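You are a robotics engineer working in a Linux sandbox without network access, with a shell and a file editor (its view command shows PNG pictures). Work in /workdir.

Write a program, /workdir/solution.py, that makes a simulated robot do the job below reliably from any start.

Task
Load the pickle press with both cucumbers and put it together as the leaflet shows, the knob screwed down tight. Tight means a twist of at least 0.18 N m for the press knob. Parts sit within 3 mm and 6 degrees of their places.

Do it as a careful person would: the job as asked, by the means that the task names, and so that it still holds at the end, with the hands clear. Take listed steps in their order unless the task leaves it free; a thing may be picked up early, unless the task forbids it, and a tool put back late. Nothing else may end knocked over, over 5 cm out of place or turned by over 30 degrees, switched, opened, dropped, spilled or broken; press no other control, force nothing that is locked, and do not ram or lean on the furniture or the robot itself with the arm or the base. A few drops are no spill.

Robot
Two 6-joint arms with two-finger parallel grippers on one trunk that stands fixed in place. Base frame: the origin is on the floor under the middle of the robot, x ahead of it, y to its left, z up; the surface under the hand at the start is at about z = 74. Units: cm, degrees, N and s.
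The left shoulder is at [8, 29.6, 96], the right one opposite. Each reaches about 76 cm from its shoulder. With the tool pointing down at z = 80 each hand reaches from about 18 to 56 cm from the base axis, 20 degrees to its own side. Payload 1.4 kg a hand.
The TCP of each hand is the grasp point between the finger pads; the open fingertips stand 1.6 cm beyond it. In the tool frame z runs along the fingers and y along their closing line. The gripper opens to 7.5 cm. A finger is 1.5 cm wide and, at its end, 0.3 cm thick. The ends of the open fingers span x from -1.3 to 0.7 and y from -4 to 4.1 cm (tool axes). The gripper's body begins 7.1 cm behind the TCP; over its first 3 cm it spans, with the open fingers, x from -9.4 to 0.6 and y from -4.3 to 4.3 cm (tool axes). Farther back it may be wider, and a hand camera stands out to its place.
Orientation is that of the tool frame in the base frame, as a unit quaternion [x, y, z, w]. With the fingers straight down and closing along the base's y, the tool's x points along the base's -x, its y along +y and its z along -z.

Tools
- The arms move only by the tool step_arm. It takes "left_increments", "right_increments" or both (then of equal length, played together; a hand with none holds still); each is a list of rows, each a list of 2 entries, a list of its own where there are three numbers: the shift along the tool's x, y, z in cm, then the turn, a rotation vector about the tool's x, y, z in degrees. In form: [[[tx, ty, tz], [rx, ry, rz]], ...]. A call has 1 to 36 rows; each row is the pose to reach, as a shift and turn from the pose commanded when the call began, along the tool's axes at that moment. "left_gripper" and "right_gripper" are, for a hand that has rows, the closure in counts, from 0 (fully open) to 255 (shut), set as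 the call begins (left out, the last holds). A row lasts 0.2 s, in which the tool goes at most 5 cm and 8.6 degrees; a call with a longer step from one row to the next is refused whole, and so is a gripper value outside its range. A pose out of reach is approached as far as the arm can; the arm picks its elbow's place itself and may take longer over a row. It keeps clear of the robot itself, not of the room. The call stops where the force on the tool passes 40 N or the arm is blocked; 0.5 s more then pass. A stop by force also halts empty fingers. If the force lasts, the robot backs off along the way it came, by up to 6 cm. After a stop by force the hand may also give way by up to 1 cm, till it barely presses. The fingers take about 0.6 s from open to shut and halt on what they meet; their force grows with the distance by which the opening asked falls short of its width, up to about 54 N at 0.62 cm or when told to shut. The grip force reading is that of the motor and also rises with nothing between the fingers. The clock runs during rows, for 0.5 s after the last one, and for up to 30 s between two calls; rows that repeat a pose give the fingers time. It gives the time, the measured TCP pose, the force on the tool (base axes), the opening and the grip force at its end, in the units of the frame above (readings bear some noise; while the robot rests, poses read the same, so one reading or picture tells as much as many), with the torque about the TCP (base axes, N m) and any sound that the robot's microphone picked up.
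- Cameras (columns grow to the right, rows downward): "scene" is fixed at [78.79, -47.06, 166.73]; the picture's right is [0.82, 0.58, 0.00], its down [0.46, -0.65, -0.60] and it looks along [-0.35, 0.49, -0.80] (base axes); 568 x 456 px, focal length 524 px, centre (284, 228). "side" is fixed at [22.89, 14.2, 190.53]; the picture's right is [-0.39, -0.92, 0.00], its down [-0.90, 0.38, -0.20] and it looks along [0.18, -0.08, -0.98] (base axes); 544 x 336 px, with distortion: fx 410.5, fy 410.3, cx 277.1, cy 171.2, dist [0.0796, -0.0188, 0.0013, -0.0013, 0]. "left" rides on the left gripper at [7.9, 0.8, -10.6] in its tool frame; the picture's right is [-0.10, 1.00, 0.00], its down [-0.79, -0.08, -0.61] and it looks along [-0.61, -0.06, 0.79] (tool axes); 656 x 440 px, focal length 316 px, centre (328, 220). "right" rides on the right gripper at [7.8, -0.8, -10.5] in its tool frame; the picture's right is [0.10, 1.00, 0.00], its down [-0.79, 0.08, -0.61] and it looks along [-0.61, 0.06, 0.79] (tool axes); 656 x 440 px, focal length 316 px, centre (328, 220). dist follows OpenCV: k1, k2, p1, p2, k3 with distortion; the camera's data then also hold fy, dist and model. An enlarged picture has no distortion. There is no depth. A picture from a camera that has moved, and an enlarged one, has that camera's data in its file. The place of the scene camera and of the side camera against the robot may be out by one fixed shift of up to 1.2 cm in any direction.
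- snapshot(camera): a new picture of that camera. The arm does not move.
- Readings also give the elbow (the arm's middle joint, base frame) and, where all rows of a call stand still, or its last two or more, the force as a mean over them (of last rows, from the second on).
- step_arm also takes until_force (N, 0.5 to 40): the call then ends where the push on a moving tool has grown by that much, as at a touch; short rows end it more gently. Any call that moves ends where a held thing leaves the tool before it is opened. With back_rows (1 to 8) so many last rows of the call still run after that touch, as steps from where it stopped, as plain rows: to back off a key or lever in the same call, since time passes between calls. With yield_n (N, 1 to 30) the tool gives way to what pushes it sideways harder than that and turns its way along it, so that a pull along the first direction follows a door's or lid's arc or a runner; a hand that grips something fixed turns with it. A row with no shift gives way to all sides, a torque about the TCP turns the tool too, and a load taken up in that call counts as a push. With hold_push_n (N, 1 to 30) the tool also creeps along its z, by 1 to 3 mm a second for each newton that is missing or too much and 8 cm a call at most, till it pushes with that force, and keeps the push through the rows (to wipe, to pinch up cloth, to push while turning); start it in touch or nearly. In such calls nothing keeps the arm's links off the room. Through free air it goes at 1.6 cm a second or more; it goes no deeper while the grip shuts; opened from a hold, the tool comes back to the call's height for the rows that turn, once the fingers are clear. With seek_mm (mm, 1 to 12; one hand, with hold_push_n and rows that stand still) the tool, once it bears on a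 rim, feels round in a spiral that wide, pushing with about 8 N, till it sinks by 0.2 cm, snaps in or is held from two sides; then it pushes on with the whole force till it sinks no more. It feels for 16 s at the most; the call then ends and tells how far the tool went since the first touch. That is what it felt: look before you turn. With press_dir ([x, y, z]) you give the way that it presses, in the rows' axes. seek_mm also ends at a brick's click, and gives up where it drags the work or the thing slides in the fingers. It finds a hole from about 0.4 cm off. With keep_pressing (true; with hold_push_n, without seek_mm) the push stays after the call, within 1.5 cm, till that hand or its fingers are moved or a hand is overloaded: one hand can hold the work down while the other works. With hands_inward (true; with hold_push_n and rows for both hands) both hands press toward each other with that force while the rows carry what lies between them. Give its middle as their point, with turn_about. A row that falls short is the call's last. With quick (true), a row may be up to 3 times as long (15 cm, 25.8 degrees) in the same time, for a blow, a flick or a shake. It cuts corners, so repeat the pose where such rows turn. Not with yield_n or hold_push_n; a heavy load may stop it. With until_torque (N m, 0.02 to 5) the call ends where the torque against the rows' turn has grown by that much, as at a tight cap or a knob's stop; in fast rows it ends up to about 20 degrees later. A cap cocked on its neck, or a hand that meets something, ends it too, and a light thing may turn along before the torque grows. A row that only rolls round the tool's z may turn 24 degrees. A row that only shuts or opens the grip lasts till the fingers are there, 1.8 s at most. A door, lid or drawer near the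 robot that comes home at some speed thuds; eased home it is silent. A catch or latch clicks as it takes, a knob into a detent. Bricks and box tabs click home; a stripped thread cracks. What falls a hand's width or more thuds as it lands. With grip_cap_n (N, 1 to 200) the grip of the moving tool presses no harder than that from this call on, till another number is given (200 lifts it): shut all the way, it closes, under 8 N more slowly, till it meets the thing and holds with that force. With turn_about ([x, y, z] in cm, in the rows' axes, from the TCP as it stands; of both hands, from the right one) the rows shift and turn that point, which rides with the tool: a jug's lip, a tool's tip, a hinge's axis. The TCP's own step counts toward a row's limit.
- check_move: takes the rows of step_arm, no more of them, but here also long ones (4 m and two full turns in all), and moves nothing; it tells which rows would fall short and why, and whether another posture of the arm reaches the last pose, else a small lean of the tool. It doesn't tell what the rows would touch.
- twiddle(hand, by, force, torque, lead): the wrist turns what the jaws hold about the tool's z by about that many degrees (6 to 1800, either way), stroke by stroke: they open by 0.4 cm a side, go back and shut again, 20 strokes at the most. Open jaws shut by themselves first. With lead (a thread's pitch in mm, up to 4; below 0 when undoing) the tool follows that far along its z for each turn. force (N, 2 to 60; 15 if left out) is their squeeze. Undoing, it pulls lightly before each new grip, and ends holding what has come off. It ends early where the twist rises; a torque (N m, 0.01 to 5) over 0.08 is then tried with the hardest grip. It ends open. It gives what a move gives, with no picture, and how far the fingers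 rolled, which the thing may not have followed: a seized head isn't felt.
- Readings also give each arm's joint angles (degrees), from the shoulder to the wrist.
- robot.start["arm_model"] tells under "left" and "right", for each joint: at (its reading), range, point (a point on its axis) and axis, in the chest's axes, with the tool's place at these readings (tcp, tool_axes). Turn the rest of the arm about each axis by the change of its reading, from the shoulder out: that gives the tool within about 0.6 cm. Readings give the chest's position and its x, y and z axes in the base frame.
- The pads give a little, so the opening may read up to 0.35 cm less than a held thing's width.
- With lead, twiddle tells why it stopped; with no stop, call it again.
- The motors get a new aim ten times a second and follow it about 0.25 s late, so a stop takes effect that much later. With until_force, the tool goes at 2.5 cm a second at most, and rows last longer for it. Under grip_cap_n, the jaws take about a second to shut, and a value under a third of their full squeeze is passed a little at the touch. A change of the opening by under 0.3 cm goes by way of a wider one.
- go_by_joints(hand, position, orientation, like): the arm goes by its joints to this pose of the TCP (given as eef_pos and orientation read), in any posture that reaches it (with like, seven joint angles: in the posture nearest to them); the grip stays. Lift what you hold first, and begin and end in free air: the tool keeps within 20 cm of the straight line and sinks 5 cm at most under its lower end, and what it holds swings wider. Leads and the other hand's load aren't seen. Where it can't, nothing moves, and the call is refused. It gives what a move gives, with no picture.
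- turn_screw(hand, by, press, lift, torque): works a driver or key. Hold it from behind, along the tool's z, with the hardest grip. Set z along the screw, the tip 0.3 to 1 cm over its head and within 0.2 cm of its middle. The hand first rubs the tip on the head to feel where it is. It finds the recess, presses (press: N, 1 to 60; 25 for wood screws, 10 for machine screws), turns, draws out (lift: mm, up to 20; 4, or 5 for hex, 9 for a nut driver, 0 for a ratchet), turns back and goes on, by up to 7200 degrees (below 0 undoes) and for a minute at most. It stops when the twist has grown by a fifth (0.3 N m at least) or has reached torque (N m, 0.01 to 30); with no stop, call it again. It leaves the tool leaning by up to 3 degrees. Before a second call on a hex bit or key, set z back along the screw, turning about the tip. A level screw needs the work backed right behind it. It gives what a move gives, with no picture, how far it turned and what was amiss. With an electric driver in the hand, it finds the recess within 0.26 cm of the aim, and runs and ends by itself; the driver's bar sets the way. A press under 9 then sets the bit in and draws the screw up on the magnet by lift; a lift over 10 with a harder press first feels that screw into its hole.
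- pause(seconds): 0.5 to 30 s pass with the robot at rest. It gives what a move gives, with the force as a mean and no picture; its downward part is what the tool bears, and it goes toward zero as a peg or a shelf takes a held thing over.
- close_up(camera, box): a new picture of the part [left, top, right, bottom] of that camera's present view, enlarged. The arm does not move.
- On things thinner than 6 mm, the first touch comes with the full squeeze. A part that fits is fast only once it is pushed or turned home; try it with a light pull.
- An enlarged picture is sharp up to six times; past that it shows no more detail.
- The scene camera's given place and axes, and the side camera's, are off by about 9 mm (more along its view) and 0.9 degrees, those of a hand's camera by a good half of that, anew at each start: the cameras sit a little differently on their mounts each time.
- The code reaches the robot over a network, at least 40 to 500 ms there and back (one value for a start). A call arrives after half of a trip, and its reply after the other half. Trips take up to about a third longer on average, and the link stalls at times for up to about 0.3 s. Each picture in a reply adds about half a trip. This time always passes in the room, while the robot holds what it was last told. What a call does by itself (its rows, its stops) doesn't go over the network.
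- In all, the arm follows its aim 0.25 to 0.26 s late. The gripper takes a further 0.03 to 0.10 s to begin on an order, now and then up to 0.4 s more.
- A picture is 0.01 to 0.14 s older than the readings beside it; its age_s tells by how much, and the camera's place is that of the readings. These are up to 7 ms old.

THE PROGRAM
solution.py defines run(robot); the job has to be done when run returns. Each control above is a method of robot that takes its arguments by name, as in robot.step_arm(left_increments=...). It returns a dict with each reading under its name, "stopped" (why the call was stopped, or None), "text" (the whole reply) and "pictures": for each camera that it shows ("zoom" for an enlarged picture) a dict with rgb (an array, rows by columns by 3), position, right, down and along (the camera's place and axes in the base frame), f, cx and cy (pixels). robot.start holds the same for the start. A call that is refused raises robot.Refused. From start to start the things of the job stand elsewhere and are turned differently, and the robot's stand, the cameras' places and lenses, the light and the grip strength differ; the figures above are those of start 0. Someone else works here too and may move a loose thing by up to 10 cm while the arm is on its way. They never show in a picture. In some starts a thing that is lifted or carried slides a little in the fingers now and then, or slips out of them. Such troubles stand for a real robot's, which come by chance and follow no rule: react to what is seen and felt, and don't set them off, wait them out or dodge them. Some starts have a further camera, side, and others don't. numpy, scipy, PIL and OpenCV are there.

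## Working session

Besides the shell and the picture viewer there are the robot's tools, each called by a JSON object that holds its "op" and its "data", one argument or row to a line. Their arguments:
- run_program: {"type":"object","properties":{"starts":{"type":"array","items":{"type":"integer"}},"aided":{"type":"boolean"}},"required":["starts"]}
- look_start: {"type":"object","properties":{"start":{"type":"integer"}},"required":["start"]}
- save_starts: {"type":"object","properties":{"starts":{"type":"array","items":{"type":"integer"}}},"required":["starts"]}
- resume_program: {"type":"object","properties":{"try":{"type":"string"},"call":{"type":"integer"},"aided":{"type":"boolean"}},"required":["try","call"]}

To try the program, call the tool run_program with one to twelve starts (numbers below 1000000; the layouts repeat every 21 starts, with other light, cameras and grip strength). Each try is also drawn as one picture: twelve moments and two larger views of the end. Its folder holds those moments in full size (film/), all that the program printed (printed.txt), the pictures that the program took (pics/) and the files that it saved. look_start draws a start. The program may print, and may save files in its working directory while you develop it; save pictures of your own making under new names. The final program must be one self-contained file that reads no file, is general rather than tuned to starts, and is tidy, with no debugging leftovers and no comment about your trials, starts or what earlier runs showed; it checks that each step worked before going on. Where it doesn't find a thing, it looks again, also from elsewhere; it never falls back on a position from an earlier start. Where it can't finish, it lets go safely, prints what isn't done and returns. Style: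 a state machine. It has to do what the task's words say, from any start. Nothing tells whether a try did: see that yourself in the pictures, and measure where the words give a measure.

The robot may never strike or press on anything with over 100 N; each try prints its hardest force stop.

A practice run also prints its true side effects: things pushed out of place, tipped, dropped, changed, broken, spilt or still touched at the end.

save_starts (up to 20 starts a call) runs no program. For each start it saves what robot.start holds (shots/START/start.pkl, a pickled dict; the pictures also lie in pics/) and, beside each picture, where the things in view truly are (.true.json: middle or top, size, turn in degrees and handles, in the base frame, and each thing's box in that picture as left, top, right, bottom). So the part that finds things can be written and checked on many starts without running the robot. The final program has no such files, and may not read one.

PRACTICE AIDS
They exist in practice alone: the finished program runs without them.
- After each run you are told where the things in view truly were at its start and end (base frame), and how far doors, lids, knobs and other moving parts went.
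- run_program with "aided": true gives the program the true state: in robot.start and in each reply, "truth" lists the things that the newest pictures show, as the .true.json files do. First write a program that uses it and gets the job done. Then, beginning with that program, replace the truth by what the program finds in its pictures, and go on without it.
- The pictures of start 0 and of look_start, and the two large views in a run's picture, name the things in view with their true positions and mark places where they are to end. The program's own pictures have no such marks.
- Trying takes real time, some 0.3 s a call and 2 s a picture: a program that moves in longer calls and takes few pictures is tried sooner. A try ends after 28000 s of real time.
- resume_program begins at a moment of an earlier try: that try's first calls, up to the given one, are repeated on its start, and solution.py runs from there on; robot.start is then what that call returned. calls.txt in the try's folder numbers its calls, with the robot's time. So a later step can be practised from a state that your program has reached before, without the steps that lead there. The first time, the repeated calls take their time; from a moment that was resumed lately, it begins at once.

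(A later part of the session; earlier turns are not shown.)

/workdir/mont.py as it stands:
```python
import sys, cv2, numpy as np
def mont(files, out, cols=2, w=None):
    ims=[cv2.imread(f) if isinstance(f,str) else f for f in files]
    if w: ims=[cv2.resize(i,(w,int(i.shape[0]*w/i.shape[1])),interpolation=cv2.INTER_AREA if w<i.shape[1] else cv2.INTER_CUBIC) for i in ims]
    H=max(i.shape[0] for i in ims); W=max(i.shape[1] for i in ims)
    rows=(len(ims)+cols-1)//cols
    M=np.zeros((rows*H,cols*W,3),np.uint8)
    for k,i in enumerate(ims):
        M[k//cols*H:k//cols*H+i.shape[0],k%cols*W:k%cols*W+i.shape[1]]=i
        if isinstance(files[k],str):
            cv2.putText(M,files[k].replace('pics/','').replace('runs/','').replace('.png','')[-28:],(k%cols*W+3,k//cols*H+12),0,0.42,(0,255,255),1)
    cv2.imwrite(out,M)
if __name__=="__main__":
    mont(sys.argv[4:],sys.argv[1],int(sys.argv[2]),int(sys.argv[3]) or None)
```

{"op": "run_program", "data": {
  "starts": [77,78,79,80,81,82,83,84,85,86,87,88]
}}

```text
start 77: the program ran to its end; ended at 966 s after 465 calls; force stops 0; side effects: none; picture: runs/043_start77/film.png
truly, at the start (base frame, cm): pickle tub middle [54.2, 5.8, 79.0], turned -96.0 degrees; cucumber middle [54.2, 42.1, 75.7], turned 14.0 degrees; cucumber middle [54.4, 36.3, 75.7], turned 14.0 degrees; press plate middle [57.5, 26.7, 75.8], turned 14.0 degrees; press sleeve middle [54.8, -37.9, 75.4], turned 76.0 degrees; press lid middle [56.5, -19.5, 75.5], turned 84.0 degrees; press knob middle [74.6, -37.8, 75.6], turned -11.0 degrees; cucumber tray middle [56.0, 32.6, 74.6], turned -76.0 degrees
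truly, at the end (base frame, cm): pickle tub middle [31.9, 1.2, 79.0], turned -101.0 degrees; cucumber middle [28.9, 1.7, 75.7], turned -102.0 degrees; cucumber middle [34.9, 0.5, 75.7], turned -101.0 degrees; press plate middle [31.9, 1.3, 78.3], turned -101.0 degrees; press sleeve middle [31.9, 1.2, 81.1], turned 128.0 degrees; press lid middle [32.0, 1.3, 80.5], turned 79.0 degrees; press knob middle [31.9, 1.2, 84.2], turned 1.0 degrees; cucumber tray middle [56.0, 32.5, 74.6], turned -76.0 degrees
trouble: the knob is not where it was
done: the press is loaded and screwed tight

start 78: the program ran to its end; ended at 1182 s after 526 calls; force stops 0; side effects: none; picture: runs/043_start78/film.png
truly, at the start (base frame, cm): pickle tub middle [56.0, 5.4, 79.0], turned -100.0 degrees; cucumber middle [57.3, 41.0, 75.7], turned 4.0 degrees; cucumber middle [56.5, 35.2, 75.7], turned 4.0 degrees; press plate middle [57.7, 25.2, 75.8], turned 4.0 degrees; press sleeve middle [53.8, -29.9, 75.8], turned 58.0 degrees; press lid middle [59.5, -15.1, 75.5], turned 0.0 degrees; press knob middle [37.0, -12.5, 75.6], turned -154.0 degrees; oak tray middle [59.5, -19.7, 74.6], turned -90.0 degrees; cucumber tray middle [57.3, 31.2, 74.6], turned -86.0 degrees
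truly, at the end (base frame, cm): pickle tub middle [30.7, 5.4, 79.0], turned -101.0 degrees; cucumber middle [33.9, 4.8, 75.7], turned -101.0 degrees; cucumber middle [27.7, 6.0, 75.7], turned -101.0 degrees; press plate middle [30.7, 5.5, 78.3], turned -101.0 degrees; press sleeve middle [30.6, 5.4, 81.1], turned 111.0 degrees; press lid middle [30.7, 5.4, 80.5], turned 79.0 degrees; press knob middle [30.7, 5.4, 84.2], turned 148.0 degrees; cucumber tray middle [57.3, 31.2, 74.6], turned -86.0 degrees
done: the press is loaded and screwed tight

start 79: the program ran to its end; ended at 1191 s after 560 calls; force stops 0; side effects: none; picture: runs/043_start79/film.png
truly, at the start (base frame, cm): pickle tub middle [54.0, 5.2, 79.0], turned -85.0 degrees; cucumber middle [52.7, 41.7, 75.7], turned -3.0 degrees; cucumber middle [51.3, 36.0, 75.7], turned -3.0 degrees; press plate middle [51.4, 26.0, 75.8], turned -3.0 degrees; press sleeve middle [40.9, -32.9, 75.4], turned -40.0 degrees; press lid middle [54.5, -15.1, 75.5], turned 0.0 degrees; press knob middle [53.7, -40.8, 75.6], turned -78.0 degrees; cucumber tray middle [51.7, 32.0, 74.6], turned -93.0 degrees
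truly, at the end (base frame, cm): pickle tub middle [32.1, 0.7, 79.0], turned -88.0 degrees; cucumber middle [28.8, 0.5, 75.7], turned -88.0 degrees; cucumber middle [35.3, 0.7, 75.7], turned -89.0 degrees; press plate middle [32.1, 0.7, 78.3], turned -88.0 degrees; press sleeve middle [32.1, 0.7, 81.1], turned 9.0 degrees; press lid middle [32.1, 0.7, 80.5], turned 92.0 degrees; press knob middle [32.1, 0.7, 84.2], turned -62.0 degrees; cucumber tray middle [51.7, 32.0, 74.6], turned -93.0 degrees; oak tray middle [54.5, -19.7, 74.6], turned -90.0 degrees
done: the press is loaded and screwed tight

start 80: the program ran to its end; ended at 997 s after 463 calls; force stops 0; side effects: none; picture: runs/043_start80/film.png
truly, at the start (base frame, cm): pickle tub middle [56.3, 0.1, 79.0], turned -179.0 degrees; cucumber middle [54.7, 37.6, 75.7], turned 0.0 degrees; cucumber middle [53.5, 31.9, 75.7], turned 0.0 degrees; press plate middle [54.1, 21.8, 75.8], turned 0.0 degrees; press sleeve middle [55.4, -31.6, 75.8], turned 23.0 degrees; press lid middle [54.5, -20.1, 75.5], turned 0.0 degrees; press knob middle [38.5, -14.1, 75.6], turned -178.0 degrees; cucumber tray middle [54.1, 27.8, 74.6], turned -90.0 degrees; oak tray middle [54.5, -24.7, 74.6], turned -90.0 degrees
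truly, at the end (base frame, cm): pickle tub middle [32.0, 0.7, 79.0], turned 176.0 degrees; cucumber middle [31.9, -2.5, 75.7], turned -4.0 degrees; cucumber middle [32.4, 3.9, 75.7], turned -4.0 degrees; press plate middle [31.9, 0.7, 78.3], turned -4.0 degrees; press sleeve middle [32.0, 0.7, 81.1], turned 70.0 degrees; press lid middle [32.0, 0.6, 80.5], turned -4.0 degrees; press knob middle [32.0, 0.7, 84.2], turned 178.0 degrees; cucumber tray middle [54.1, 27.8, 74.6], turned -90.0 degrees; oak tray middle [54.5, -24.7, 74.6], turned -90.0 degrees
done: the press is loaded and screwed tight

start 81: the program ran to its end; ended at 972 s after 452 calls; force stops 0; side effects: none; picture: runs/043_start81/film.png
truly, at the start (base frame, cm): pickle tub middle [54.7, 11.5, 79.0], turned 4.0 degrees; cucumber middle [51.6, 45.0, 75.7], turned 0.0 degrees; cucumber middle [50.3, 39.3, 75.7], turned 0.0 degrees; press plate middle [50.9, 29.3, 75.8], turned 0.0 degrees; press sleeve middle [34.9, -10.1, 75.4], turned 179.0 degrees; press lid middle [54.5, -10.1, 75.5], turned 0.0 degrees; press knob middle [67.2, -30.7, 75.6], turned -22.0 degrees; cucumber tray middle [50.9, 35.3, 74.6], turned -90.0 degrees
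truly, at the end (base frame, cm): pickle tub middle [31.0, 2.9, 79.0], turned -5.0 degrees; cucumber middle [30.7, -0.3, 75.7], turned -4.0 degrees; cucumber middle [31.3, 6.0, 75.7], turned -5.0 degrees; press plate middle [31.0, 3.0, 78.3], turned -5.0 degrees; press sleeve middle [31.0, 3.0, 81.1], turned -93.0 degrees; press lid middle [31.0, 3.0, 80.5], turned -5.0 degrees; press knob middle [31.0, 2.9, 84.2], turned 4.0 degrees; cucumber tray middle [50.9, 35.3, 74.6], turned -90.0 degrees
done: the press is loaded and screwed tight

start 82: the program ran to its end; ended at 947 s after 465 calls; force stops 0; side effects: none; picture: runs/043_start82/film.png
truly, at the start (base frame, cm): pickle tub middle [53.9, 10.8, 79.0], turned -86.0 degrees; cucumber middle [54.5, 45.9, 75.7], turned -3.0 degrees; cucumber middle [52.9, 40.3, 75.7], turned -3.0 degrees; press plate middle [53.0, 30.2, 75.8], turned -3.0 degrees; press sleeve middle [40.8, 17.1, 75.4], turned 15.0 degrees; press lid middle [53.3, -10.3, 75.5], turned 3.0 degrees; press knob middle [53.2, -34.0, 75.6], turned 135.0 degrees; cucumber tray middle [53.3, 36.2, 74.6], turned -93.0 degrees
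truly, at the end (base frame, cm): pickle tub middle [30.8, 1.4, 79.0], turned -91.0 degrees; cucumber middle [27.5, 1.4, 75.7], turned -91.0 degrees; cucumber middle [34.0, 1.4, 75.7], turned -91.0 degrees; press plate middle [30.8, 1.3, 78.3], turned -90.0 degrees; press sleeve middle [30.8, 1.3, 81.1], turned -28.0 degrees; press lid middle [30.8, 1.3, 80.5], turned 89.0 degrees; press knob middle [30.8, 1.4, 84.2], turned 55.0 degrees; cucumber tray middle [53.3, 36.2, 74.6], turned -93.0 degrees
done: the press is loaded and screwed tight

start 83: the program ran to its end; ended at 980 s after 458 calls; force stops 0; side effects: none; picture: runs/043_start83/film.png
truly, at the start (base frame, cm): pickle tub middle [53.8, 14.8, 79.0], turned -96.0 degrees; cucumber middle [52.2, 51.3, 75.7], turned 4.0 degrees; cucumber middle [51.4, 45.5, 75.7], turned 4.0 degrees; press plate middle [52.6, 35.5, 75.8], turned 4.0 degrees; press sleeve middle [45.4, -17.2, 75.8], turned 46.0 degrees; press lid middle [54.5, -5.1, 75.5], turned 0.0 degrees; press knob middle [34.9, -2.4, 75.6], turned -117.0 degrees; oak tray middle [54.5, -9.7, 74.6], turned -90.0 degrees; cucumber tray middle [52.2, 41.5, 74.6], turned -86.0 degrees
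truly, at the end (base frame, cm): pickle tub middle [33.9, 22.9, 79.0], turned -96.0 degrees; cucumber middle [30.7, 23.2, 75.7], turned 85.0 degrees; cucumber middle [36.9, 22.5, 75.7], turned -97.0 degrees; press plate middle [33.9, 22.9, 78.3], turned -96.0 degrees; press sleeve middle [34.0, 22.9, 81.1], turned 84.0 degrees; press lid middle [33.9, 22.9, 80.5], turned 84.0 degrees; press knob middle [33.9, 22.9, 84.2], turned -116.0 degrees; cucumber tray middle [52.2, 41.5, 74.6], turned -86.0 degrees
done: the press is loaded and screwed tight

start 84: the program ran to its end; ended at 1101 s after 515 calls; force stops 0; side effects: none; picture: runs/043_start84/film.png
truly, at the start (base frame, cm): pickle tub middle [38.6, 17.5, 79.0], turned -178.0 degrees; cucumber middle [53.3, 56.7, 75.7], turned -7.0 degrees; cucumber middle [51.4, 51.1, 75.7], turned -7.0 degrees; press plate middle [50.7, 41.1, 75.8], turned -7.0 degrees; press sleeve middle [40.8, -20.5, 75.4], turned -26.0 degrees; press lid middle [54.5, -0.1, 75.5], turned 0.0 degrees; press knob middle [58.2, -26.1, 75.6], turned 114.0 degrees; oak tray middle [54.5, -4.7, 74.6], turned -90.0 degrees; cucumber tray middle [51.5, 47.1, 74.6], turned -97.0 degrees
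truly, at the end (base frame, cm): pickle tub middle [31.3, 19.5, 79.0], turned 180.0 degrees; cucumber middle [31.4, 16.3, 75.7], turned 0.0 degrees; cucumber middle [31.3, 22.7, 75.7], turned 0.0 degrees; press plate middle [31.3, 19.5, 78.3], turned 0.0 degrees; press sleeve middle [31.3, 19.6, 81.1], turned 28.0 degrees; press lid middle [31.3, 19.6, 80.5], turned 0.0 degrees; press knob middle [31.3, 19.5, 84.2], turned 173.0 degrees; cucumber tray middle [51.5, 47.1, 74.6], turned -97.0 degrees
trouble: it slipped out of the right hand
done: the press is loaded and screwed tight

start 85: the program ran to its end; ended at 887 s after 450 calls; force stops 0; side effects: none; picture: runs/043_start85/film.png
truly, at the start (base frame, cm): pickle tub middle [53.4, 2.3, 79.0], turned 94.0 degrees; cucumber middle [53.6, 37.9, 75.7], turned -3.0 degrees; cucumber middle [52.2, 32.2, 75.7], turned -3.0 degrees; press plate middle [52.3, 22.2, 75.8], turned -3.0 degrees; press sleeve middle [35.6, -31.3, 75.4], turned -157.0 degrees; press lid middle [53.7, -20.1, 75.5], turned -1.0 degrees; press knob middle [44.2, -32.4, 76.0], turned -76.0 degrees; oak tray middle [53.6, -24.7, 74.6], turned -91.0 degrees; cucumber tray middle [52.6, 28.2, 74.6], turned -93.0 degrees
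truly, at the end (base frame, cm): pickle tub middle [30.7, 2.4, 79.0], turned 83.0 degrees; cucumber middle [27.5, 2.8, 75.7], turned -97.0 degrees; cucumber middle [33.8, 2.0, 75.7], turned -97.0 degrees; press plate middle [30.7, 2.5, 78.3], turned -97.0 degrees; press sleeve middle [30.7, 2.4, 81.1], turned -115.0 degrees; press lid middle [30.7, 2.4, 80.5], turned 83.0 degrees; press knob middle [30.7, 2.4, 84.2], turned -67.0 degrees; cucumber tray middle [52.6, 28.2, 74.6], turned -93.0 degrees; oak tray middle [53.6, -24.7, 74.6], turned -91.0 degrees
done: the press is loaded and screwed tight

start 86: the program ran to its end; ended at 1196 s after 529 calls; force stops 0; side effects: none; picture: runs/043_start86/film.png
truly, at the start (base frame, cm): pickle tub middle [46.3, 19.4, 79.0], turned 4.0 degrees; cucumber middle [53.9, 53.6, 75.7], turned -13.0 degrees; cucumber middle [51.4, 48.3, 75.7], turned -13.0 degrees; press plate middle [49.7, 38.4, 75.8], turned -13.0 degrees; press sleeve middle [67.8, -20.0, 75.4], turned 2.0 degrees; press lid middle [51.5, -5.6, 75.5], turned 0.0 degrees; press knob middle [48.8, -27.2, 75.6], turned 110.0 degrees; cucumber tray middle [51.0, 44.3, 74.6], turned -103.0 degrees
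truly, at the end (base frame, cm): pickle tub middle [46.0, 19.6, 79.0], turned 3.0 degrees; cucumber middle [46.1, 16.3, 75.7], turned 3.0 degrees; cucumber middle [45.8, 22.8, 75.7], turned 3.0 degrees; press plate middle [45.9, 19.6, 78.3], turned 3.0 degrees; press sleeve middle [46.0, 19.6, 81.1], turned 122.0 degrees; press lid middle [46.0, 19.6, 80.5], turned 3.0 degrees; press knob middle [46.0, 19.6, 84.2], turned -179.0 degrees; cucumber tray middle [51.0, 44.2, 74.6], turned -103.0 degrees
done: the press is loaded and screwed tight

start 87: the program ran to its end; ended at 898 s after 443 calls; force stops 0; side effects: none; picture: runs/043_start87/film.png
truly, at the start (base frame, cm): pickle tub middle [53.0, 6.4, 79.0], turned -98.0 degrees; cucumber middle [55.0, 42.0, 75.7], turned -3.0 degrees; cucumber middle [53.5, 36.3, 75.7], turned -3.0 degrees; press plate middle [53.6, 26.3, 75.8], turned -3.0 degrees; press sleeve middle [54.0, -30.4, 75.8], turned -113.0 degrees; press lid middle [54.5, -15.1, 75.5], turned 0.0 degrees; press knob middle [38.2, -4.0, 75.6], turned -122.0 degrees; cucumber tray middle [53.9, 32.3, 74.6], turned -93.0 degrees
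truly, at the end (base frame, cm): pickle tub middle [31.3, 12.5, 79.0], turned -101.0 degrees; cucumber middle [34.5, 11.8, 75.7], turned -101.0 degrees; cucumber middle [28.2, 13.0, 75.7], turned -101.0 degrees; press plate middle [31.3, 12.5, 78.3], turned -100.0 degrees; press sleeve middle [31.3, 12.4, 81.1], turned -56.0 degrees; press lid middle [31.3, 12.4, 80.5], turned 80.0 degrees; press knob middle [31.3, 12.5, 84.2], turned -83.0 degrees; cucumber tray middle [53.9, 32.3, 74.6], turned -93.0 degrees; oak tray middle [54.5, -19.7, 74.6], turned -90.0 degrees
done: the press is loaded and screwed tight

start 88: the program ran to its end; ended at 1063 s after 468 calls; force stops 0; side effects: none; picture: runs/043_start88/film.png
truly, at the start (base frame, cm): pickle tub middle [55.5, 1.5, 79.0], turned -83.0 degrees; cucumber middle [52.8, 39.5, 75.7], turned -8.0 degrees; cucumber middle [50.8, 34.0, 75.7], turned -8.0 degrees; press plate middle [50.0, 24.0, 75.8], turned -8.0 degrees; press sleeve middle [44.5, -29.1, 75.8], turned -62.0 degrees; press lid middle [52.2, -19.0, 75.5], turned 1.0 degrees; press knob middle [39.9, -5.7, 75.6], turned 147.0 degrees; cucumber tray middle [50.8, 29.9, 74.6], turned -98.0 degrees; oak tray middle [52.3, -23.6, 74.6], turned -89.0 degrees
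truly, at the end (base frame, cm): pickle tub middle [32.8, 9.1, 79.0], turned -100.0 degrees; cucumber middle [29.6, 9.6, 75.7], turned -100.0 degrees; cucumber middle [35.8, 8.5, 75.7], turned -100.0 degrees; press plate middle [32.7, 9.1, 78.3], turned -100.0 degrees; press sleeve middle [32.8, 9.1, 81.1], turned 39.0 degrees; press lid middle [32.8, 9.1, 80.5], turned 81.0 degrees; press knob middle [32.8, 9.1, 84.2], turned -159.0 degrees; cucumber tray middle [50.8, 29.9, 74.6], turned -98.0 degrees; oak tray middle [52.3, -23.6, 74.6], turned -89.0 degrees
done: the press is loaded and screwed tight
```

```bash
cd /workdir && cat <<'E' | ./py dev/ends.py
77 31.9 1.2 -101 28.9 1.7 34.9 0.5
78 30.7 5.4 -101 33.9 4.8 27.7 6.0
79 32.1 0.7 -88 28.8 0.5 35.3 0.7
80 32.0 0.7 176 31.9 -2.5 32.4 3.9
81 31.0 2.9 -5 30.7 -0.3 31.3 6.0
82 30.8 1.4 -91 27.5 1.4 34.0 1.4
83 33.9 22.9 -96 30.7 23.2 36.9 22.5
84 31.3 19.5 180 31.4 16.3 31.3 22.7
85 30.7 2.4 83 27.5 2.8 33.8 2.0
86 46.0 19.6 3 46.1 16.3 45.8 22.8
87 31.3 12.5 -101 34.5 11.8 28.2 13.0
88 32.8 9.1 -100 29.6 9.6 35.8 8.5
E
for s in 77 84; do echo == $s; cat runs/043_start$s/printed.txt; ls runs/043_start$s; grep -n -i -E "left the tool|thud|sound|click|crack" runs/043_start$s/calls.txt | head; done; echo; grep -l -i -E "thud|crack" runs/04[03]_start*/calls.txt; head -c 1500 runs/043_start84/calls.txt
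```

```text
77 [0.18, 0.17]
78 [0.06, 0.14]
79 [0.13, 0.11]
80 [0.12, 0.18]
81 [0.02, 0.09]
82 [0.11, 0.06]
83 [0.04, 0.19]
84 [0.1, 0.0]
85 [0.03, 0.08]
86 [0.12, 0.03]
87 [0.11, 0.12]
88 [0.07, 0.16]
== 77
trouble: the knob is not where it was
done: the press is loaded and screwed tight
calls.txt
film
film.png
pics
printed.txt
solution.py
== 84
trouble: it slipped out of the right hand
done: the press is loaded and screwed tight
calls.txt
film
film.png
pics
printed.txt
solution.py

1 4.5 s step_arm
2 8.5 s step_arm
3 8.7 s snapshot
4 9.2 s snapshot
5 15.5 s close_up
6 16.6 s close_up
7 17.7 s close_up
8 21.2 s step_arm
9 21.4 s snapshot
10 22.5 s close_up
11 23.9 s close_up
12 28.7 s step_arm
13 28.9 s snapshot
14 29.9 s close_up
15 31.0 s close_up
16 31.6 s close_up
17 34.4 s step_arm
18 38.1 s step_arm
19 38.4 s snapshot
20 38.8 s snapshot
21 47.4 s close_up
22 48.7 s close_up
23 50.1 s close_up
24 53.8 s step_arm
25 54.0 s snapshot
26 55.0 s close_up
27 56.1 s close_up
28 57.5 s close_up
29 62.2 s step_arm
30 62.5 s snapshot
31 63.4 s close_up
32 93.8 s check_move
33 99.7 s step_arm
34 99.9 s close_up
35 100.8 s check_move
36 102.8 s step_arm
37 103.0 s close_up
38 103.9 s check_move
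39 107.4 s step_arm
40 107.6 s close_up
41 108.2 s snapshot
42 109.4 s close_up
43 110.2 s check_move
44 113.8 s step_arm
45 114.0 s close_up
46 121.8 s step_arm
47 122.3 s check_move
48 125.8 s step_arm
49 126.1 s close_up
50 127.0 s check_move
51 130.5 s step_arm
52 130.7 s close_up
53 131.7 s check_move
54 134.0 s step_arm
55 134.2 s close_up
56 135.1 s check_move
57 140.1 s step_arm
58 140.3 s close_up
59 146.0 s step_arm
60 146.6 s check_move
61 152.9 s step_arm
62 153.2 s close_up
63 163.9 s step_arm
64 164.8 s step_arm
65 169.4 s step_arm
66 169.7 s close_up
67 172.2 s step_arm
68 172.4 s close_up
69 174.2 s step_arm
70 176.1 s step_arm
71 178.1 s step_arm
72 181.2 s step_arm
73 183.4 s step_arm
74 186.0 s step_arm
75 186.2 s close_up
76 191.8 s step_arm
77 192.1 
```

View /workdir/runs/043_start84/film.png

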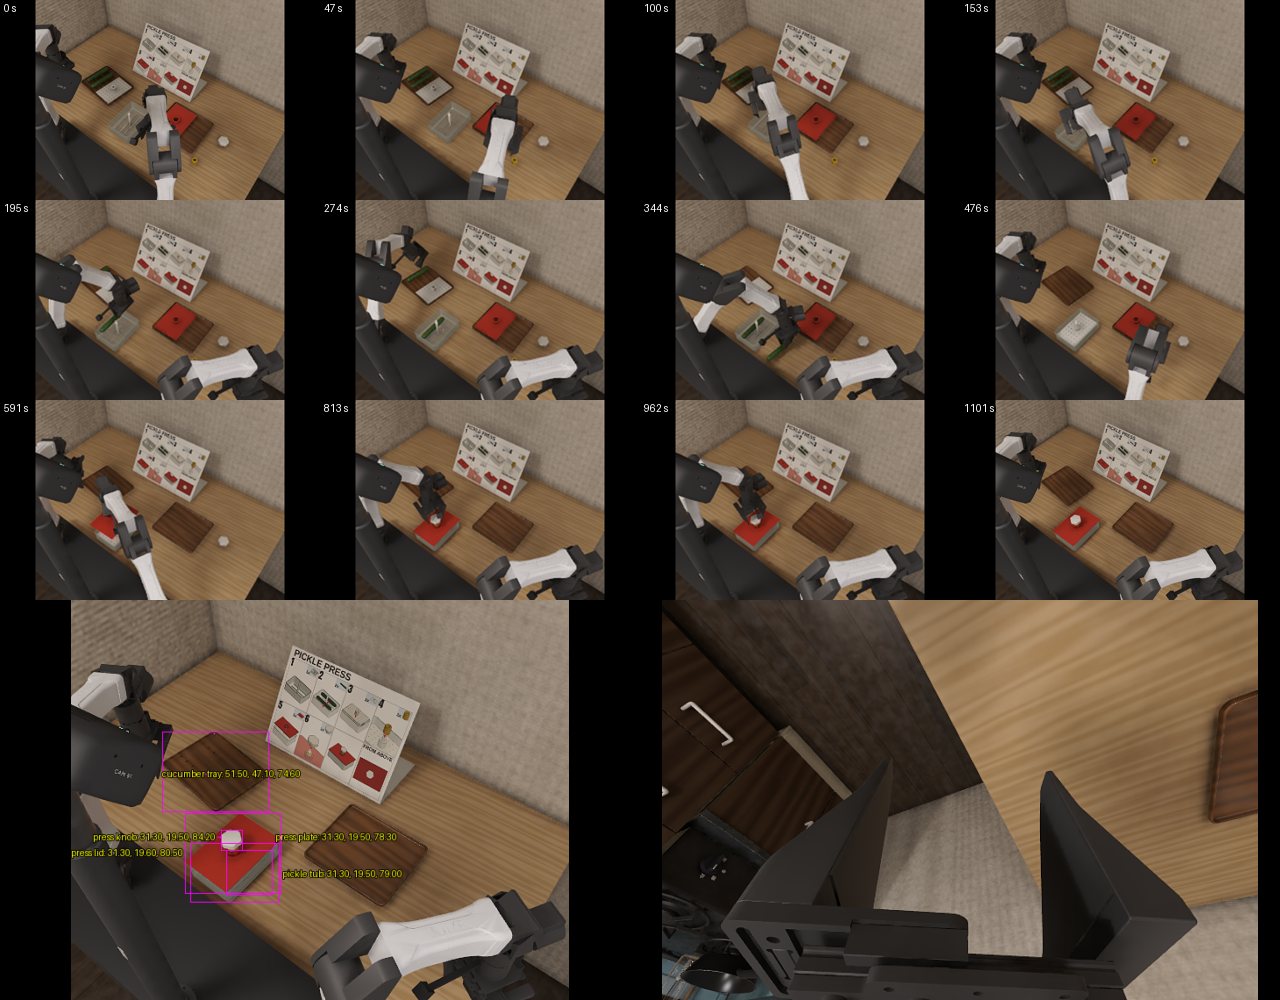

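```bash
cd /workdir && sed -n 1780,2290p solution.py
```

```text
                look_at(arm, apply(tub.frame, 4 * UP), distance, swing, tilt)
                seen += self.eyes.sight(arm, tub, study=True)
        park(self.other(self.arm))
        look_at(self.arm, apply(tub.frame, 4 * UP), 32, 0, 25)
        if seen < 5 or not self.eyes.sight(self.arm, tub) or tub.mark is None:
            del sightings[earlier:]
            raise Trouble("the hands do not agree where the tub is")
        self.tub_known = True
        return self.choose_step

    # -- fetching a part

    def tub_spots(self):
        """Free places for the tub where a hand can stand upright over it, the handiest first."""
        reach = np.array([np.linalg.norm(MAP_CELLS - arm.chain.base[:2], axis=2) for arm in self.arms])
        base = (np.where(reach.min(axis=0) < UPRIGHT_REACH - 1.5, 0, np.inf)
                + 0.12 * np.maximum(reach - UPRIGHT_REACH + 2, 0).sum(axis=0)
                + 0.2 * np.maximum(30 - reach.min(axis=0), 0)
                + 0.02 * np.linalg.norm(MAP_CELLS - self.tub.frame[:2, 3], axis=2))
        spots = []
        for turn in (0, -20, 20, -45, 45, -70, 70, 90):
            gaps = free_spots(self.bare, self.parts, self.tub, turn)
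            costs = base + np.where(gaps > 0, 0.5 * np.maximum(2.5 - gaps, 0) ** 2, np.inf) + abs(turn) / 40
            cell = np.unravel_index(costs.argmin(), costs.shape)
            if costs[cell] < np.inf:
                spots.append((costs[cell], pose([*MAP_CELLS[cell], TABLE_Z], rot_z(yaw_of(self.tub.frame) + turn))))
        return [frame for _, frame in sorted(spots, key=FIRST)]

    def staging_spots(self, part):
        """Free places from which a hand that reaches the tub can take the part over."""
        taker = giver = self.nearest_arm(part)
        if not part.toppled and giver.reach_to(self.tub.frame[:3, 3]) > UPRIGHT_REACH:
            taker = self.nearest_arm(self.tub)
        take, give = (np.linalg.norm(MAP_CELLS - arm.chain.base[:2], axis=2) for arm in (taker, giver))
        gaps = free_spots(self.bare, self.parts, part)
        costs = (np.where((gaps > 0.5) & (take < UPRIGHT_REACH + 1) & (take > 22) & (give > 22), 0, np.inf)
                 + 0.2 * np.maximum(3 - gaps, 0) ** 2 + 0.1 * np.maximum(give - 44, 0) + 0.03 * np.abs(take - 36)
                 + sum(0.5 * footprint(self.tub, self.tub.frame, margin) for margin in (4, 6, 8, 10))
                 + 5 * footprint(part, part.frame, 3))
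        spots = []
        while len(spots) < 6 and costs.min() < np.inf:
            place = MAP_CELLS[np.unravel_index(costs.argmin(), costs.shape)]
            spots.append(pose([*place, TABLE_Z + part.foot], rot_z(yaw_of(part.frame))))
            costs[np.linalg.norm(MAP_CELLS - place, axis=2) < 5] = np.inf
        return spots

    def plan(self):
        """Choose the arm and the hold, and places to set the part down if it cannot go straight to the press."""
        part = self.part
        options, direct = pick_options(self.arms, part, self.obstacles(part, part.in_tub), self.tub), None
        if part is not self.tub and not part.toppled:
            most_reach = UPRIGHT_REACH + 1 if part is self.knob and not part.at_seat else np.inf
            fit = [(cost, arm, held) for cost, arm, held in options
                   if tilt_of(held) < part.most_tilt + 1 and arm.reach_to(self.tub.frame[:3, 3]) <= most_reach]
            cost, arm, held = plan_carry(fit, part, self.tub.frame @ part.seat, self.obstacles(part, True))
            direct = (arm, held, []) if cost < np.inf else None
            if direct and (cost < 6 or part.at_seat or part.staged > 1):
                return direct
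        spots = self.tub_spots() if part is self.tub else [] if part.at_seat else self.staging_spots(part)
        for index, spot in enumerate(spots):
            cost, arm, held = plan_carry(options, part, spot, self.obstacles(part, False))
            if cost < np.inf:
                return arm, held, spots[index:]
        if direct:
            return direct
        raise Trouble(f"no hand can get at the {part.name}")

    def approach(self):
        """Bring the open fingers just short of the part, looking twice on the way."""
        part = self.part
        self.settle(part)
        self.arm, self.held, self.spots = self.plan()
        arm, planned = self.arm, part.frame
        park(self.other(arm))
        arm.set_opening(FULL_OPENING, rows=1)
        for back, allowed in ((LOOK_BACK, 2.0), (4.5 if part is self.tub else 3.2, 0.8)):
            tool = backed(part.frame @ inv(self.held), back)
            if clearance(tool, FULL_OPENING, self.obstacles(part, part.in_tub)) < 0.8:
                arm.set_opening(wide_opening(part))
            arm.follow(route(arm, tool) if back == LOOK_BACK else arm.line_path(arm.frame, tool, 6.0))
            behind = part is not self.tub and not part.in_tub and self.tub.hides(part, apply(tool, arm.mount[:3, 3]))
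            if not self.eyes.sight(arm, part, self.tub.rim() if behind else None, self.look_alikes(part)):
                raise Trouble(f"the {part.name} is not where it was")
            if not part.period and max(lean_of(part.frame), lean_of(planned)) < TOPPLED:
                part.frame[:3, :3] = planned[:3, :3]
            step = difference(part.frame, planned)
            if norm(step[:2]) > allowed or norm(step[3:]) > 10:
                return self.choose_step
            self.settle(part)
            if part.at_seat and part.period == 180:
                self.tub.frame = part.frame @ inv(planned) @ self.tub.frame
            planned = part.frame
        return self.grasp

    def grasp(self):
        """Close the fingers on the part; aim anew if they miss, and higher if they close on something beside it."""
        arm, part = self.arm, self.part
        tool = aim = part.frame @ inv(self.held)
        for attempt in range(3):
            arm.set_opening(wide_opening(part))
            if attempt:
                arm.line_to(backed(aim, 3.2), free=False)
            arm.home_in(backed(aim, 3.2), aim)
            miss = apply(arm.frame, PAD) - apply(tool, PAD)
            if norm(miss) > 0.4 + 0.15 * attempt:
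                aim = shifted(aim, -0.25 * unit(miss))
                continue
            arm.squeeze(part.force)
            if arm.opening < part.width - 0.5:
                break
            if arm.opening < part.width + 0.45:
                return self.lift
            tool, aim = shifted(tool, 0.25 * UP), shifted(aim, 0.25 * UP)
        raise Trouble(f"the fingers did not close on the {part.name}")

    def lift(self):
        """Take the part up; one that only needs setting right stays where it is."""
        arm, part = self.arm, self.part
        part.mark, part.handled, part.askew = None, True, False
        arm.holding, self.hold_troubles, self.pick_pose = True, 0, arm.frame
        self.held = inv(arm.frame) @ part.frame
        self.held[1, 3] -= apply(self.held, part.middle)[1]
        if part.at_seat:
            self.feel_hold(close=True)
            self.turn = pose(rotation=rot_z(yaw_of(inv(self.tub.frame) @ part.frame) - self.offset(part)[5]))
            return self.bed if part.foot else self.regrip if part is self.knob else self.lower
        rise(arm)
        self.tub.contents.pop(part.name, None)
        with suppress(Trouble):
            self.feel_hold()
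        return self.deliver

    def deliver(self):
        if self.spots:
            return self.set_down
        return self.load if self.part.foot else self.mount

    def feel_hold(self, close=False):
        """See how the part lies in the fingers; tells whether it has slid.

        Close to the tub, whose edges may mislead, only a marked slide counts.
        """
        part = self.part
        held = self.eyes.in_hand(self.arm, part, self.held)
        if held is None:
            if close:
                return False
            raise Trouble(f"the {part.name} is not in the fingers as it should be")
        step = difference(held, self.held) / (1.6 if part.foot else 1)
        slid = norm(step[:3]) > 0.33 or (part.period == 180 and norm(step[3:]) > 1.6)
        if slid or not (part.foot or close):
            self.held = held
        return slid

    def let_go(self, gap):
        """Open the fingers and draw them away; a cucumber first comes to rest between them, so it doesn't roll."""
        arm, part = self.arm, self.part
        part.frame, self.pick_pose = levelled(arm.frame @ self.held), None
        arm.relax()
        if part.foot:
            arm.set_opening(part.width + 0.35, rows=6)
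        arm.set_opening(part.width + 2 * gap, rows=4)
        rise(arm)
        arm.set_opening(FULL_OPENING, rows=1)

    def set_down(self):
        """Stand the held part on a free place of the table; if it doesn't get down there, go on to the next."""
        arm, part = self.arm, self.part
        for spot in self.spots[:3]:
            _, turn = best_placement(arm, part, self.held, spot, self.obstacles(part, False))
            if turn is None:
                continue
            target = spot @ turn
            travel(arm, shifted(target @ inv(self.held), 2.0 * UP))
            with suppress(Trouble):
                self.feel_hold()
            arm.line_to(shifted(target @ inv(self.held), -0.3 * UP), 2.0, free=False)
            if (arm.frame @ self.held - target)[2, 3] < 0.7:
                break
            rise(arm)
        else:
            raise Trouble(f"the {part.name} cannot be set down as it is held")
        righting = part.toppled
        self.let_go(1.0)
        part.staged += not righting
        return self.look_again if righting else self.choose_step

    # -- building the press

    def sight_tub(self, arm, holder=None):
        """Find the tub with the arm's camera, past what the holder holds; tells whether it has moved."""
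        before = self.tub.frame
        cover = holder and self.part.points(holder.frame @ self.held)
        self.tub_known = self.eyes.sight(arm, self.tub, cover)
        if not self.tub_known:
            raise Trouble("the tub is not where it was")
        step = difference(self.tub.frame, before)
        return norm(step[:2]) > 0.8 or abs(step[5]) > 4

    def choose_turn(self):
        """Choose which way round the held part goes onto its seat."""
        part = self.part
        _, self.turn = best_placement(self.arm, part, self.held, self.tub.frame @ part.seat, self.obstacles(part, True))
        if self.turn is None:
            self.hold_troubles = MOST_HOLD_TROUBLES
            raise Trouble(f"the {part.name} cannot go into the press as it is held")

    def tool_at(self, height, shift=(0, 0), turn=0.0):
        """The tool pose that holds the part over its seat, that high above the tub's foot."""
        place = pose([*(self.part.seat[:2, 3] + shift), height], rot_z(turn))
        return self.tub.frame @ place @ self.turn @ inv(self.held)

    def height(self):
        """How high the held part is above the tub's foot."""
        return (inv(self.tub.frame) @ self.arm.frame @ self.held)[2, 3]

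    def load(self):
        """Bring the held cucumber over its place, looking at the tub twice on the way down."""
        self.choose_turn()
        travel(self.arm, self.tool_at(POST_TOP + 2.2))
        if self.sight_tub(self.arm, self.arm):
            return self.load
        self.feel_hold()
        self.arm.line_to(self.tool_at(7.7), 6.0)
        self.feel_hold(close=True)
        return self.load if self.sight_tub(self.arm, self.arm) else self.bed

    def bed(self):
        """Lay the held cucumber down beside the post, keeping the fingertips above the ribs of the tub's floor."""
        arm, seat = self.arm, self.part.seat[2, 3]
        self.tub.mark = None
        if not self.part.at_seat:
            self.choose_turn()
        tips = apply(inv(self.tub.frame) @ self.tool_at(seat), np.vstack(hand_pieces(3.4)))[:, 2].min()
        bottom = seat + max(RIB_TOP + 0.25 - tips, -0.1)
        if self.part.at_seat:
            arm.dip(self.height() - bottom - 1.0)
        else:
            arm.home_in(self.tool_at(self.height()), arm.poised(self.tool_at(bottom), 0.6))
        arm.trim(self.tool_at(bottom), self.held[:3, 3], 0.06, 5)
        for _ in range(2):
            if self.height() > bottom + 0.12:
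                arm.dip(self.height() - bottom)
        self.let_go(0.4)
        return self.check

    def mount(self):
        """Bring the held part's bore right over the post.  A wide part hides the tub, so the other hand looks."""
        arm, part, tub = self.arm, self.part, self.tub
        self.choose_turn()
        looker = self.other(arm) if part.wide else arm
        travel(arm, self.tool_at(POST_TOP + 4.0))
        self.feel_hold()
        before, frame, swing = tub.frame, arm.frame @ self.held, wrap(40 * self.hold_troubles, 120)
        in_sight = looker is arm or look_at(looker, apply(tub.frame, 7 * UP), 32, swing, 35,
                                            np.vstack(arm.bodies() + [part.points(frame)]), [(frame, part.half_size)])
        moved = in_sight and self.sight_tub(looker, arm)
        park(self.other(arm))
        if moved:
            return self.mount
        if looker is not arm:
            tub.frame = nudged(before, difference(tub.frame, before) / 2)
        tub.mark = None
        arm.home_in(arm.frame, arm.poised(self.tool_at(part.entry), 0.8))
        if self.feel_hold(close=True):
            arm.line_to(arm.poised(self.tool_at(part.entry), 0.8), 1.5, free=False)
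        return self.enter

    def enter(self):
        """Get the held part over the end of what it goes onto; if it lands on that end, try all round."""
        arm, entry = self.arm, self.part.entry
        around, _ = circle(0.35 + 0.25 * self.hold_troubles, 5 + 3 * self.hold_troubles)
        for shift in np.vstack([(0, 0), around[:, :2]]):
            if shift.any():
                arm.dip(self.height() - entry - 0.9)
            arm.trim(self.tool_at(entry, shift), self.held[:3, 3], 0.07, 4)
            arm.dip(self.height() - entry + 0.3)
            if self.part is not self.knob:
                if self.work_down(entry - 1.3, entry - 0.6, (0, 0.3), shift):
                    return self.lower
            elif self.work_down(THREAD_TOP - 0.6, THREAD_TOP + 0.14 + 0.06 * self.hold_troubles, (0, 0.3), shift):
                return self.start_thread
        raise Trouble(f"the {self.part.name} does not go onto the post")

    def work_down(self, goal, enough, widths, shift=(0, 0)):
        """Push the held part down toward the goal, wiggling it by these widths; tells whether it got far enough."""
        arm = self.arm
        for width in widths:
            if self.feel_hold(close=True):
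                arm.line_to(self.tool_at(self.height() + 0.3, shift), 1.0, free=False)
            elif width:
                level = max(goal, self.height() - 0.8)
                wiggle = [self.tool_at(level, shift + width * np.sin(phase / 2) * rot_z(115 * phase)[:2, 0],
                                       8 * width * np.sin(phase)) for phase in np.linspace(0, 2 * np.pi, 25)]
                arm.follow([arm.joints_for(frame) for frame in wiggle], free=False)
            arm.line_to(self.tool_at(goal, shift), 1.5, free=False)
            if self.height() < enough:
                return True
        return False

    def lower(self):
        """Slide the held part down to its seat."""
        bottom = self.part.seat[2, 3]
        if not self.work_down(bottom - 0.5, bottom + 0.3, (0, 0.2, 0.35, 0.55)):
            raise Trouble(f"the {self.part.name} does not go down the post")
        self.let_go(0.8)
        return self.check

    def check(self):
        """See whether the part just put in sits in its place; laying one cucumber may also have shifted the other."""
        arm, tub = self.arm, self.tub
        park(self.other(arm))
        tub.contents[self.part.name] = self.part
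        look_at(arm, apply(tub.frame, 4 * UP), 26, wrap(40 * self.part.mishaps, 120))
        self.sight_tub(arm)
        for part in [part for part in tub.contents.values() if part is self.part or part.foot and self.part.foot]:
            height = part.frame[2, 3] - tub.frame[2, 3] if part is self.knob else part.seat[2, 3]
            part.frame, part.fitted = tub.frame @ pose([*part.seat[:2, 3], height]), False
            if not self.eyes.sight(arm, part, others=self.look_alikes(part)):
                self.part = tub.contents.pop(part.name)
                raise Trouble(f"the {part.name} is not in its place")
            step = self.offset(part)
            if part.foot:
                part.fitted = norm(step[:2]) < min(0.18 + 0.02 * part.misfits, 0.3) and abs(step[5]) < 5
            else:
                part.fitted = norm(step[:3]) < 0.4 and abs(step[5]) < 5 and (self.tight or part is not self.knob)
            part.misfits += not part.fitted
        return self.choose_step

    # -- screwing the knob down

    def start_thread(self):
        """Give the held knob its first half turn."""
        self.knob.frame = self.tub.frame @ pose(self.height() * UP)
        self.arm.holding = False
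        self.turn_knob(-STROKE, 3.0)
        return self.regrip

    def roll(self):
        """How far the hand over the knob is turned back from pointing away from its arm."""
        return wrap(bearing(-self.arm.frame[:3, 0]) - bearing(self.knob.frame[:3, 3] - self.arm.chain.base))

    def turn_knob(self, roll, press=0.0, step=6.5, **options):
        """Roll the hand about the knob's axis, bearing down on it with the force press."""
        arm, now = self.arm, self.roll()
        axis = pose(self.knob.frame[:3, 3])
        start = arm.frame if press else self.over_knob(now)
        path = [arm.joints_for(axis @ pose(rotation=rot_z(turn)) @ inv(axis) @ start)
                for turn in np.linspace(0, roll - now, int(abs(roll - now) / step) + 2)[1:]]
        arm.follow(path, free=not press, push=[arm.bearing_down(joints, press) for joints in path], **options)

    def over_knob(self, roll):
        point = apply(self.knob.frame, self.knob.grip_height * UP)
        return pose(point, tool_axes(bearing(point - self.arm.chain.base) + roll, 0)) @ pose(-PAD)

    def sight_knob(self):
        """Find the press and the knob on it; gives how far the knob is from its seat."""
        self.sight_tub(self.arm)
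        if not self.eyes.sight(self.arm, self.knob):
            raise Trouble("the knob does not show on the post")
        return apply(inv(self.tub.frame), self.knob.frame[:3, 3]) - self.knob.seat[:3, 3]

    def regrip(self):
        """Open the fingers, turn the hand back, see how far the knob has come, and grip it again.

        A press that has wandered toward the end of the arm's reach is drawn back by its knob.
        """
        arm, gaps = self.arm, self.knob_gaps
        self.tub.contents["knob"], self.tight = self.knob, False
        arm.relax()
        arm.set_opening(FULL_OPENING)
        self.turn_knob(STROKE)
        gaps.append(self.sight_knob()[2])
        if len(gaps) > 5 and gaps[-6] - gaps[-1] < 0.12:
            gaps.clear()
            raise Trouble("the knob does not go down the thread")
        if norm(difference(self.over_knob(STROKE), arm.frame)[:3]) > 0.3:
            arm.line_to(self.over_knob(STROKE), 1.0)
        arm.squeeze(self.knob.force)
        if abs(arm.opening - self.knob.width) > 0.8:
            raise Trouble("the fingers did not close on the knob")
        if arm.reach_to(self.knob.frame[:3, 3]) > UPRIGHT_REACH + 2.5:
            inward = 2.0 * unit((arm.chain.base - self.knob.frame[:3, 3]) * [1, 1, 0])
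            arm.line_to(shifted(arm.frame, inward), 2.0, free=False)
            self.knob.frame, self.tub.frame = shifted(self.knob.frame, inward), shifted(self.tub.frame, inward)
        return self.tighten

    def tighten(self):
        """One stroke on the knob, bit by bit, till the twist stands well over that of the free thread.

        Near the end the hand bears down harder, so that the table keeps the tub from turning along.
        """
        near, extra = self.knob_gaps[-1] < 0.15, np.zeros(3)
        for roll in np.linspace(STROKE, -STROKE, 22 if near else 5)[1:]:
            press = (8.0 if near else 3.0) + 25 * max(extra[-1], 0)
            self.turn_knob(roll, press, 3.0 if near else 6.5)
            self.twists.append(self.arm.torque[2])
            extra = np.r_[extra[1:], self.twists[-1] - np.median(self.twists)]
            self.tight = extra[-1] > TIGHT_TWIST or extra.min() > 0.8 * TIGHT_TWIST
            if self.tight:
                self.let_go(1.2)
                return self.check
        return self.regrip

    # -- after a trouble

    def recover(self):
        """Take the hand up and clear, then go on with what it still holds, or look for what was lost."""
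        if not self.link.commands_known:
            self.link.regain_commands()
        arm, part = self.arm, self.part
        if arm is None:
            return self.survey
        part.mishaps += 1
        arm.relax()
        if not arm.holding:
            if self.pick_pose is not None:
                lost_at, self.pick_pose = arm.frame @ self.held, None
                part.frame = pose([*lost_at[:2, 3], TABLE_Z + TRAY_FLOOR / 2 + part.foot], rot_z(yaw_of(lost_at)))
            self.draw_back()
            return self.look_again
        if part.at_seat:
            return self.put_back
        rise(arm)
        park(self.other(arm))
        self.hold_troubles += 1
        if self.hold_troubles > MOST_HOLD_TROUBLES:
            return self.put_back
        return self.deliver

    def draw_back(self):
        """Take the empty hand away from whatever lies between its fingers."""
        arm = self.arm
        arm.set_opening(max(arm.opening, min(arm.opening + 1.2, wide_opening(self.part))))
        rise(arm)
        arm.set_opening(FULL_OPENING)

    def put_back(self):
        """Set the held part down where it was picked up, to begin afresh."""
        if not self.part.at_seat:
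            travel(self.arm, shifted(self.pick_pose, 3.0 * UP))
        self.arm.line_to(self.pick_pose, 2.0, free=False)
        frame = self.part.frame
        self.let_go(0.5 if self.part.in_tub else 1.0)
        self.part.frame = frame
        return self.look_again

    def look_again(self):
        """Look for the part where it was last seen and on the tub; failing that, all over the table."""
        part, tub = self.part, self.tub
        part.mark, part.askew = None, False
        park(self.other(self.arm))
        ways = [self.look_at_place]
        if part is not tub and part.handled:
            beyond = np.max(np.abs(apply(inv(tub.frame), part.frame[:3, 3])[:2]) - tub.half_size)
            ways.insert(0 if beyond < part.half_size[1] + 3 else 1, self.look_on_tub)
        if not any(way() for way in ways):
            part.refuted.append(part.frame)
            self.wanted = [part]
            return self.survey
        self.settle(part)
        return self.check if part.at_seat and self.offset(part)[2] < 0.4 and self.tub_known else self.choose_step

    def look_at_place(self):
        """Look for the part round its last place, from two sides; tells whether it is there."""
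        part = self.part
        for distance, swing in ((28, 0), (36, 40)):
            part.fallen = bool(part.rests) and (swing > 0 or part.frame[2, 3] < TABLE_Z + 5)
            look_at(self.arm, part.frame[:3, 3], distance, swing)
            if self.eyes.sight(self.arm, part, others=self.look_alikes(part)):
                return True
        return False

    def look_on_tub(self):
        """Look for the part in, on and against the tub, from two sides; tells whether it is there."""
        part, tub, views = self.part, self.tub, []
        for swing, tilt in ((-40, 0), (40, 30)):
            look_at(self.arm, apply(tub.frame, 5 * UP), 30, swing * (-1) ** part.mishaps, tilt)
            views.append(self.eyes.close_up(self.arm, tub.rim(), part.half_size[0] + 1))
        fits = [fit for fit in fits_about(views, part, tub.frame[:3, 3]) if fit.good(0.55)
                and all(norm((fit.frame - other)[:3, 3]) > 1.5 for other in self.look_alikes(part))]
        if fits:
            frame = max(fits, key=Fit.merit).frame
            part.askew = lean_of(frame) > 6 or (part.foot > 0 and frame[2, 3] > TABLE_Z + 2 * part.foot)
            part.frame, part.fallen = frame if part.askew else levelled(frame), False
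        return bool(fits)

    # -- the end

    def withdraw(self):
        """Put down whatever is still held, and take both hands away."""
        if self.arm and self.arm.holding:
            with suppress(Trouble):
                self.put_back()
        if self.arm and not self.arm.holding:
            with suppress(Trouble):
                self.arm.relax()
                self.draw_back()
        for arm in self.arms:
            with suppress(Trouble):
                park(arm)

    def report(self):
        undone = [f"the {part.name} is not in its place" for part in self.parts[1:] if not part.fitted]
        if not self.tight:
            undone.append("the knob is not tight")
        print("not done: " + "; ".join(undone) if undone else "done: the press is loaded and screwed tight")


def run(robot):
    Job(robot).run()
```

```bash
cd /workdir && grep -v -E "^[0-9]+ [0-9.]+ s [a-z_]+$" runs/043_start84/calls.txt | head; ls runs/043_start84/film; ls runs/043_start84/pics | grep png | tr '\n' ' ' | head -c 4000; echo; F=""; for s in 77 78 79 80 81 82 83 84 85 86 87 88; do F="$F $(ls runs/043_start$s/film/*.png | sort -V | tail -1)"; done; echo $F; ./py mont.py tmp/ends043.png 4 400 $F; cmp solution.py runs/043_start88/solution.py && echo solution_is_last_run
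```

```text
00_0s.png
01_47s.png
02_100s.png
03_153s.png
04_195s.png
05_274s.png
06_344s.png
07_476s.png
08_591s.png
09_813s.png
10_962s.png
11_1101s.png
000_left.png 000_right.png 000_scene.png 000_side.png 004_left.png 005_left.png 006_zoom.png 008_zoom.png 009_zoom.png 012_left.png 013_zoom.png 014_zoom.png 017_left.png 018_zoom.png 019_zoom.png 020_zoom.png 024_right.png 025_right.png 026_zoom.png 028_zoom.png 029_zoom.png 032_right.png 033_zoom.png 034_zoom.png 035_zoom.png 038_right.png 039_zoom.png 044_zoom.png 047_zoom.png 051_zoom.png 052_right.png 053_zoom.png 057_zoom.png 062_zoom.png 066_zoom.png 069_zoom.png 073_zoom.png 078_zoom.png 083_zoom.png 085_zoom.png 094_zoom.png 096_zoom.png 097_zoom.png 100_zoom.png 101_zoom.png 115_zoom.png 116_zoom.png 119_zoom.png 123_zoom.png 128_zoom.png 142_zoom.png 143_zoom.png 147_zoom.png 149_zoom.png 157_zoom.png 160_zoom.png 172_zoom.png 174_zoom.png 182_zoom.png 184_zoom.png 185_zoom.png 187_zoom.png 188_zoom.png 201_zoom.png 202_zoom.png 203_zoom.png 207_zoom.png 209_zoom.png 221_zoom.png 223_zoom.png 226_zoom.png 231_zoom.png 235_zoom.png 237_zoom.png 247_zoom.png 248_zoom.png 252_zoom.png 254_zoom.png 262_zoom.png 264_zoom.png 265_zoom.png 268_zoom.png 272_zoom.png 274_zoom.png 283_zoom.png 284_zoom.png 288_zoom.png 290_zoom.png 306_zoom.png 309_zoom.png 311_zoom.png 318_zoom.png 320_zoom.png 324_zoom.png 328_zoom.png 331_zoom.png 333_zoom.png 336_zoom.png 346_zoom.png 347_zoom.png 350_zoom.png 352_zoom.png 360_zoom.png 362_zoom.png 372_zoom.png 374_zoom.png 382_zoom.png 384_zoom.png 385_zoom.png 388_zoom.png 390_zoom.png 397_zoom.png 398_zoom.png 407_zoom.png 408_zoom.png 418_zoom.png 419_zoom.png 429_zoom.png 430_zoom.png 439_zoom.png 440_zoom.png 450_zoom.png 451_zoom.png 460_zoom.png 461_zoom.png 471_zoom.png 472_zoom.png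 481_zoom.png 482_zoom.png 492_zoom.png 493_zoom.png 520_zoom.png 521_zoom.png 548_zoom.png 549_zoom.png 561_zoom.png 562_zoom.png 
runs/043_start77/film/11_966s.png runs/043_start78/film/11_1182s.png runs/043_start79/film/11_1191s.png runs/043_start80/film/11_997s.png runs/043_start81/film/11_972s.png runs/043_start82/film/11_947s.png runs/043_start83/film/11_980s.png runs/043_start84/film/11_1101s.png runs/043_start85/film/11_887s.png runs/043_start86/film/11_1196s.png runs/043_start87/film/11_898s.png runs/043_start88/film/11_1063s.png
solution_is_last_run
```

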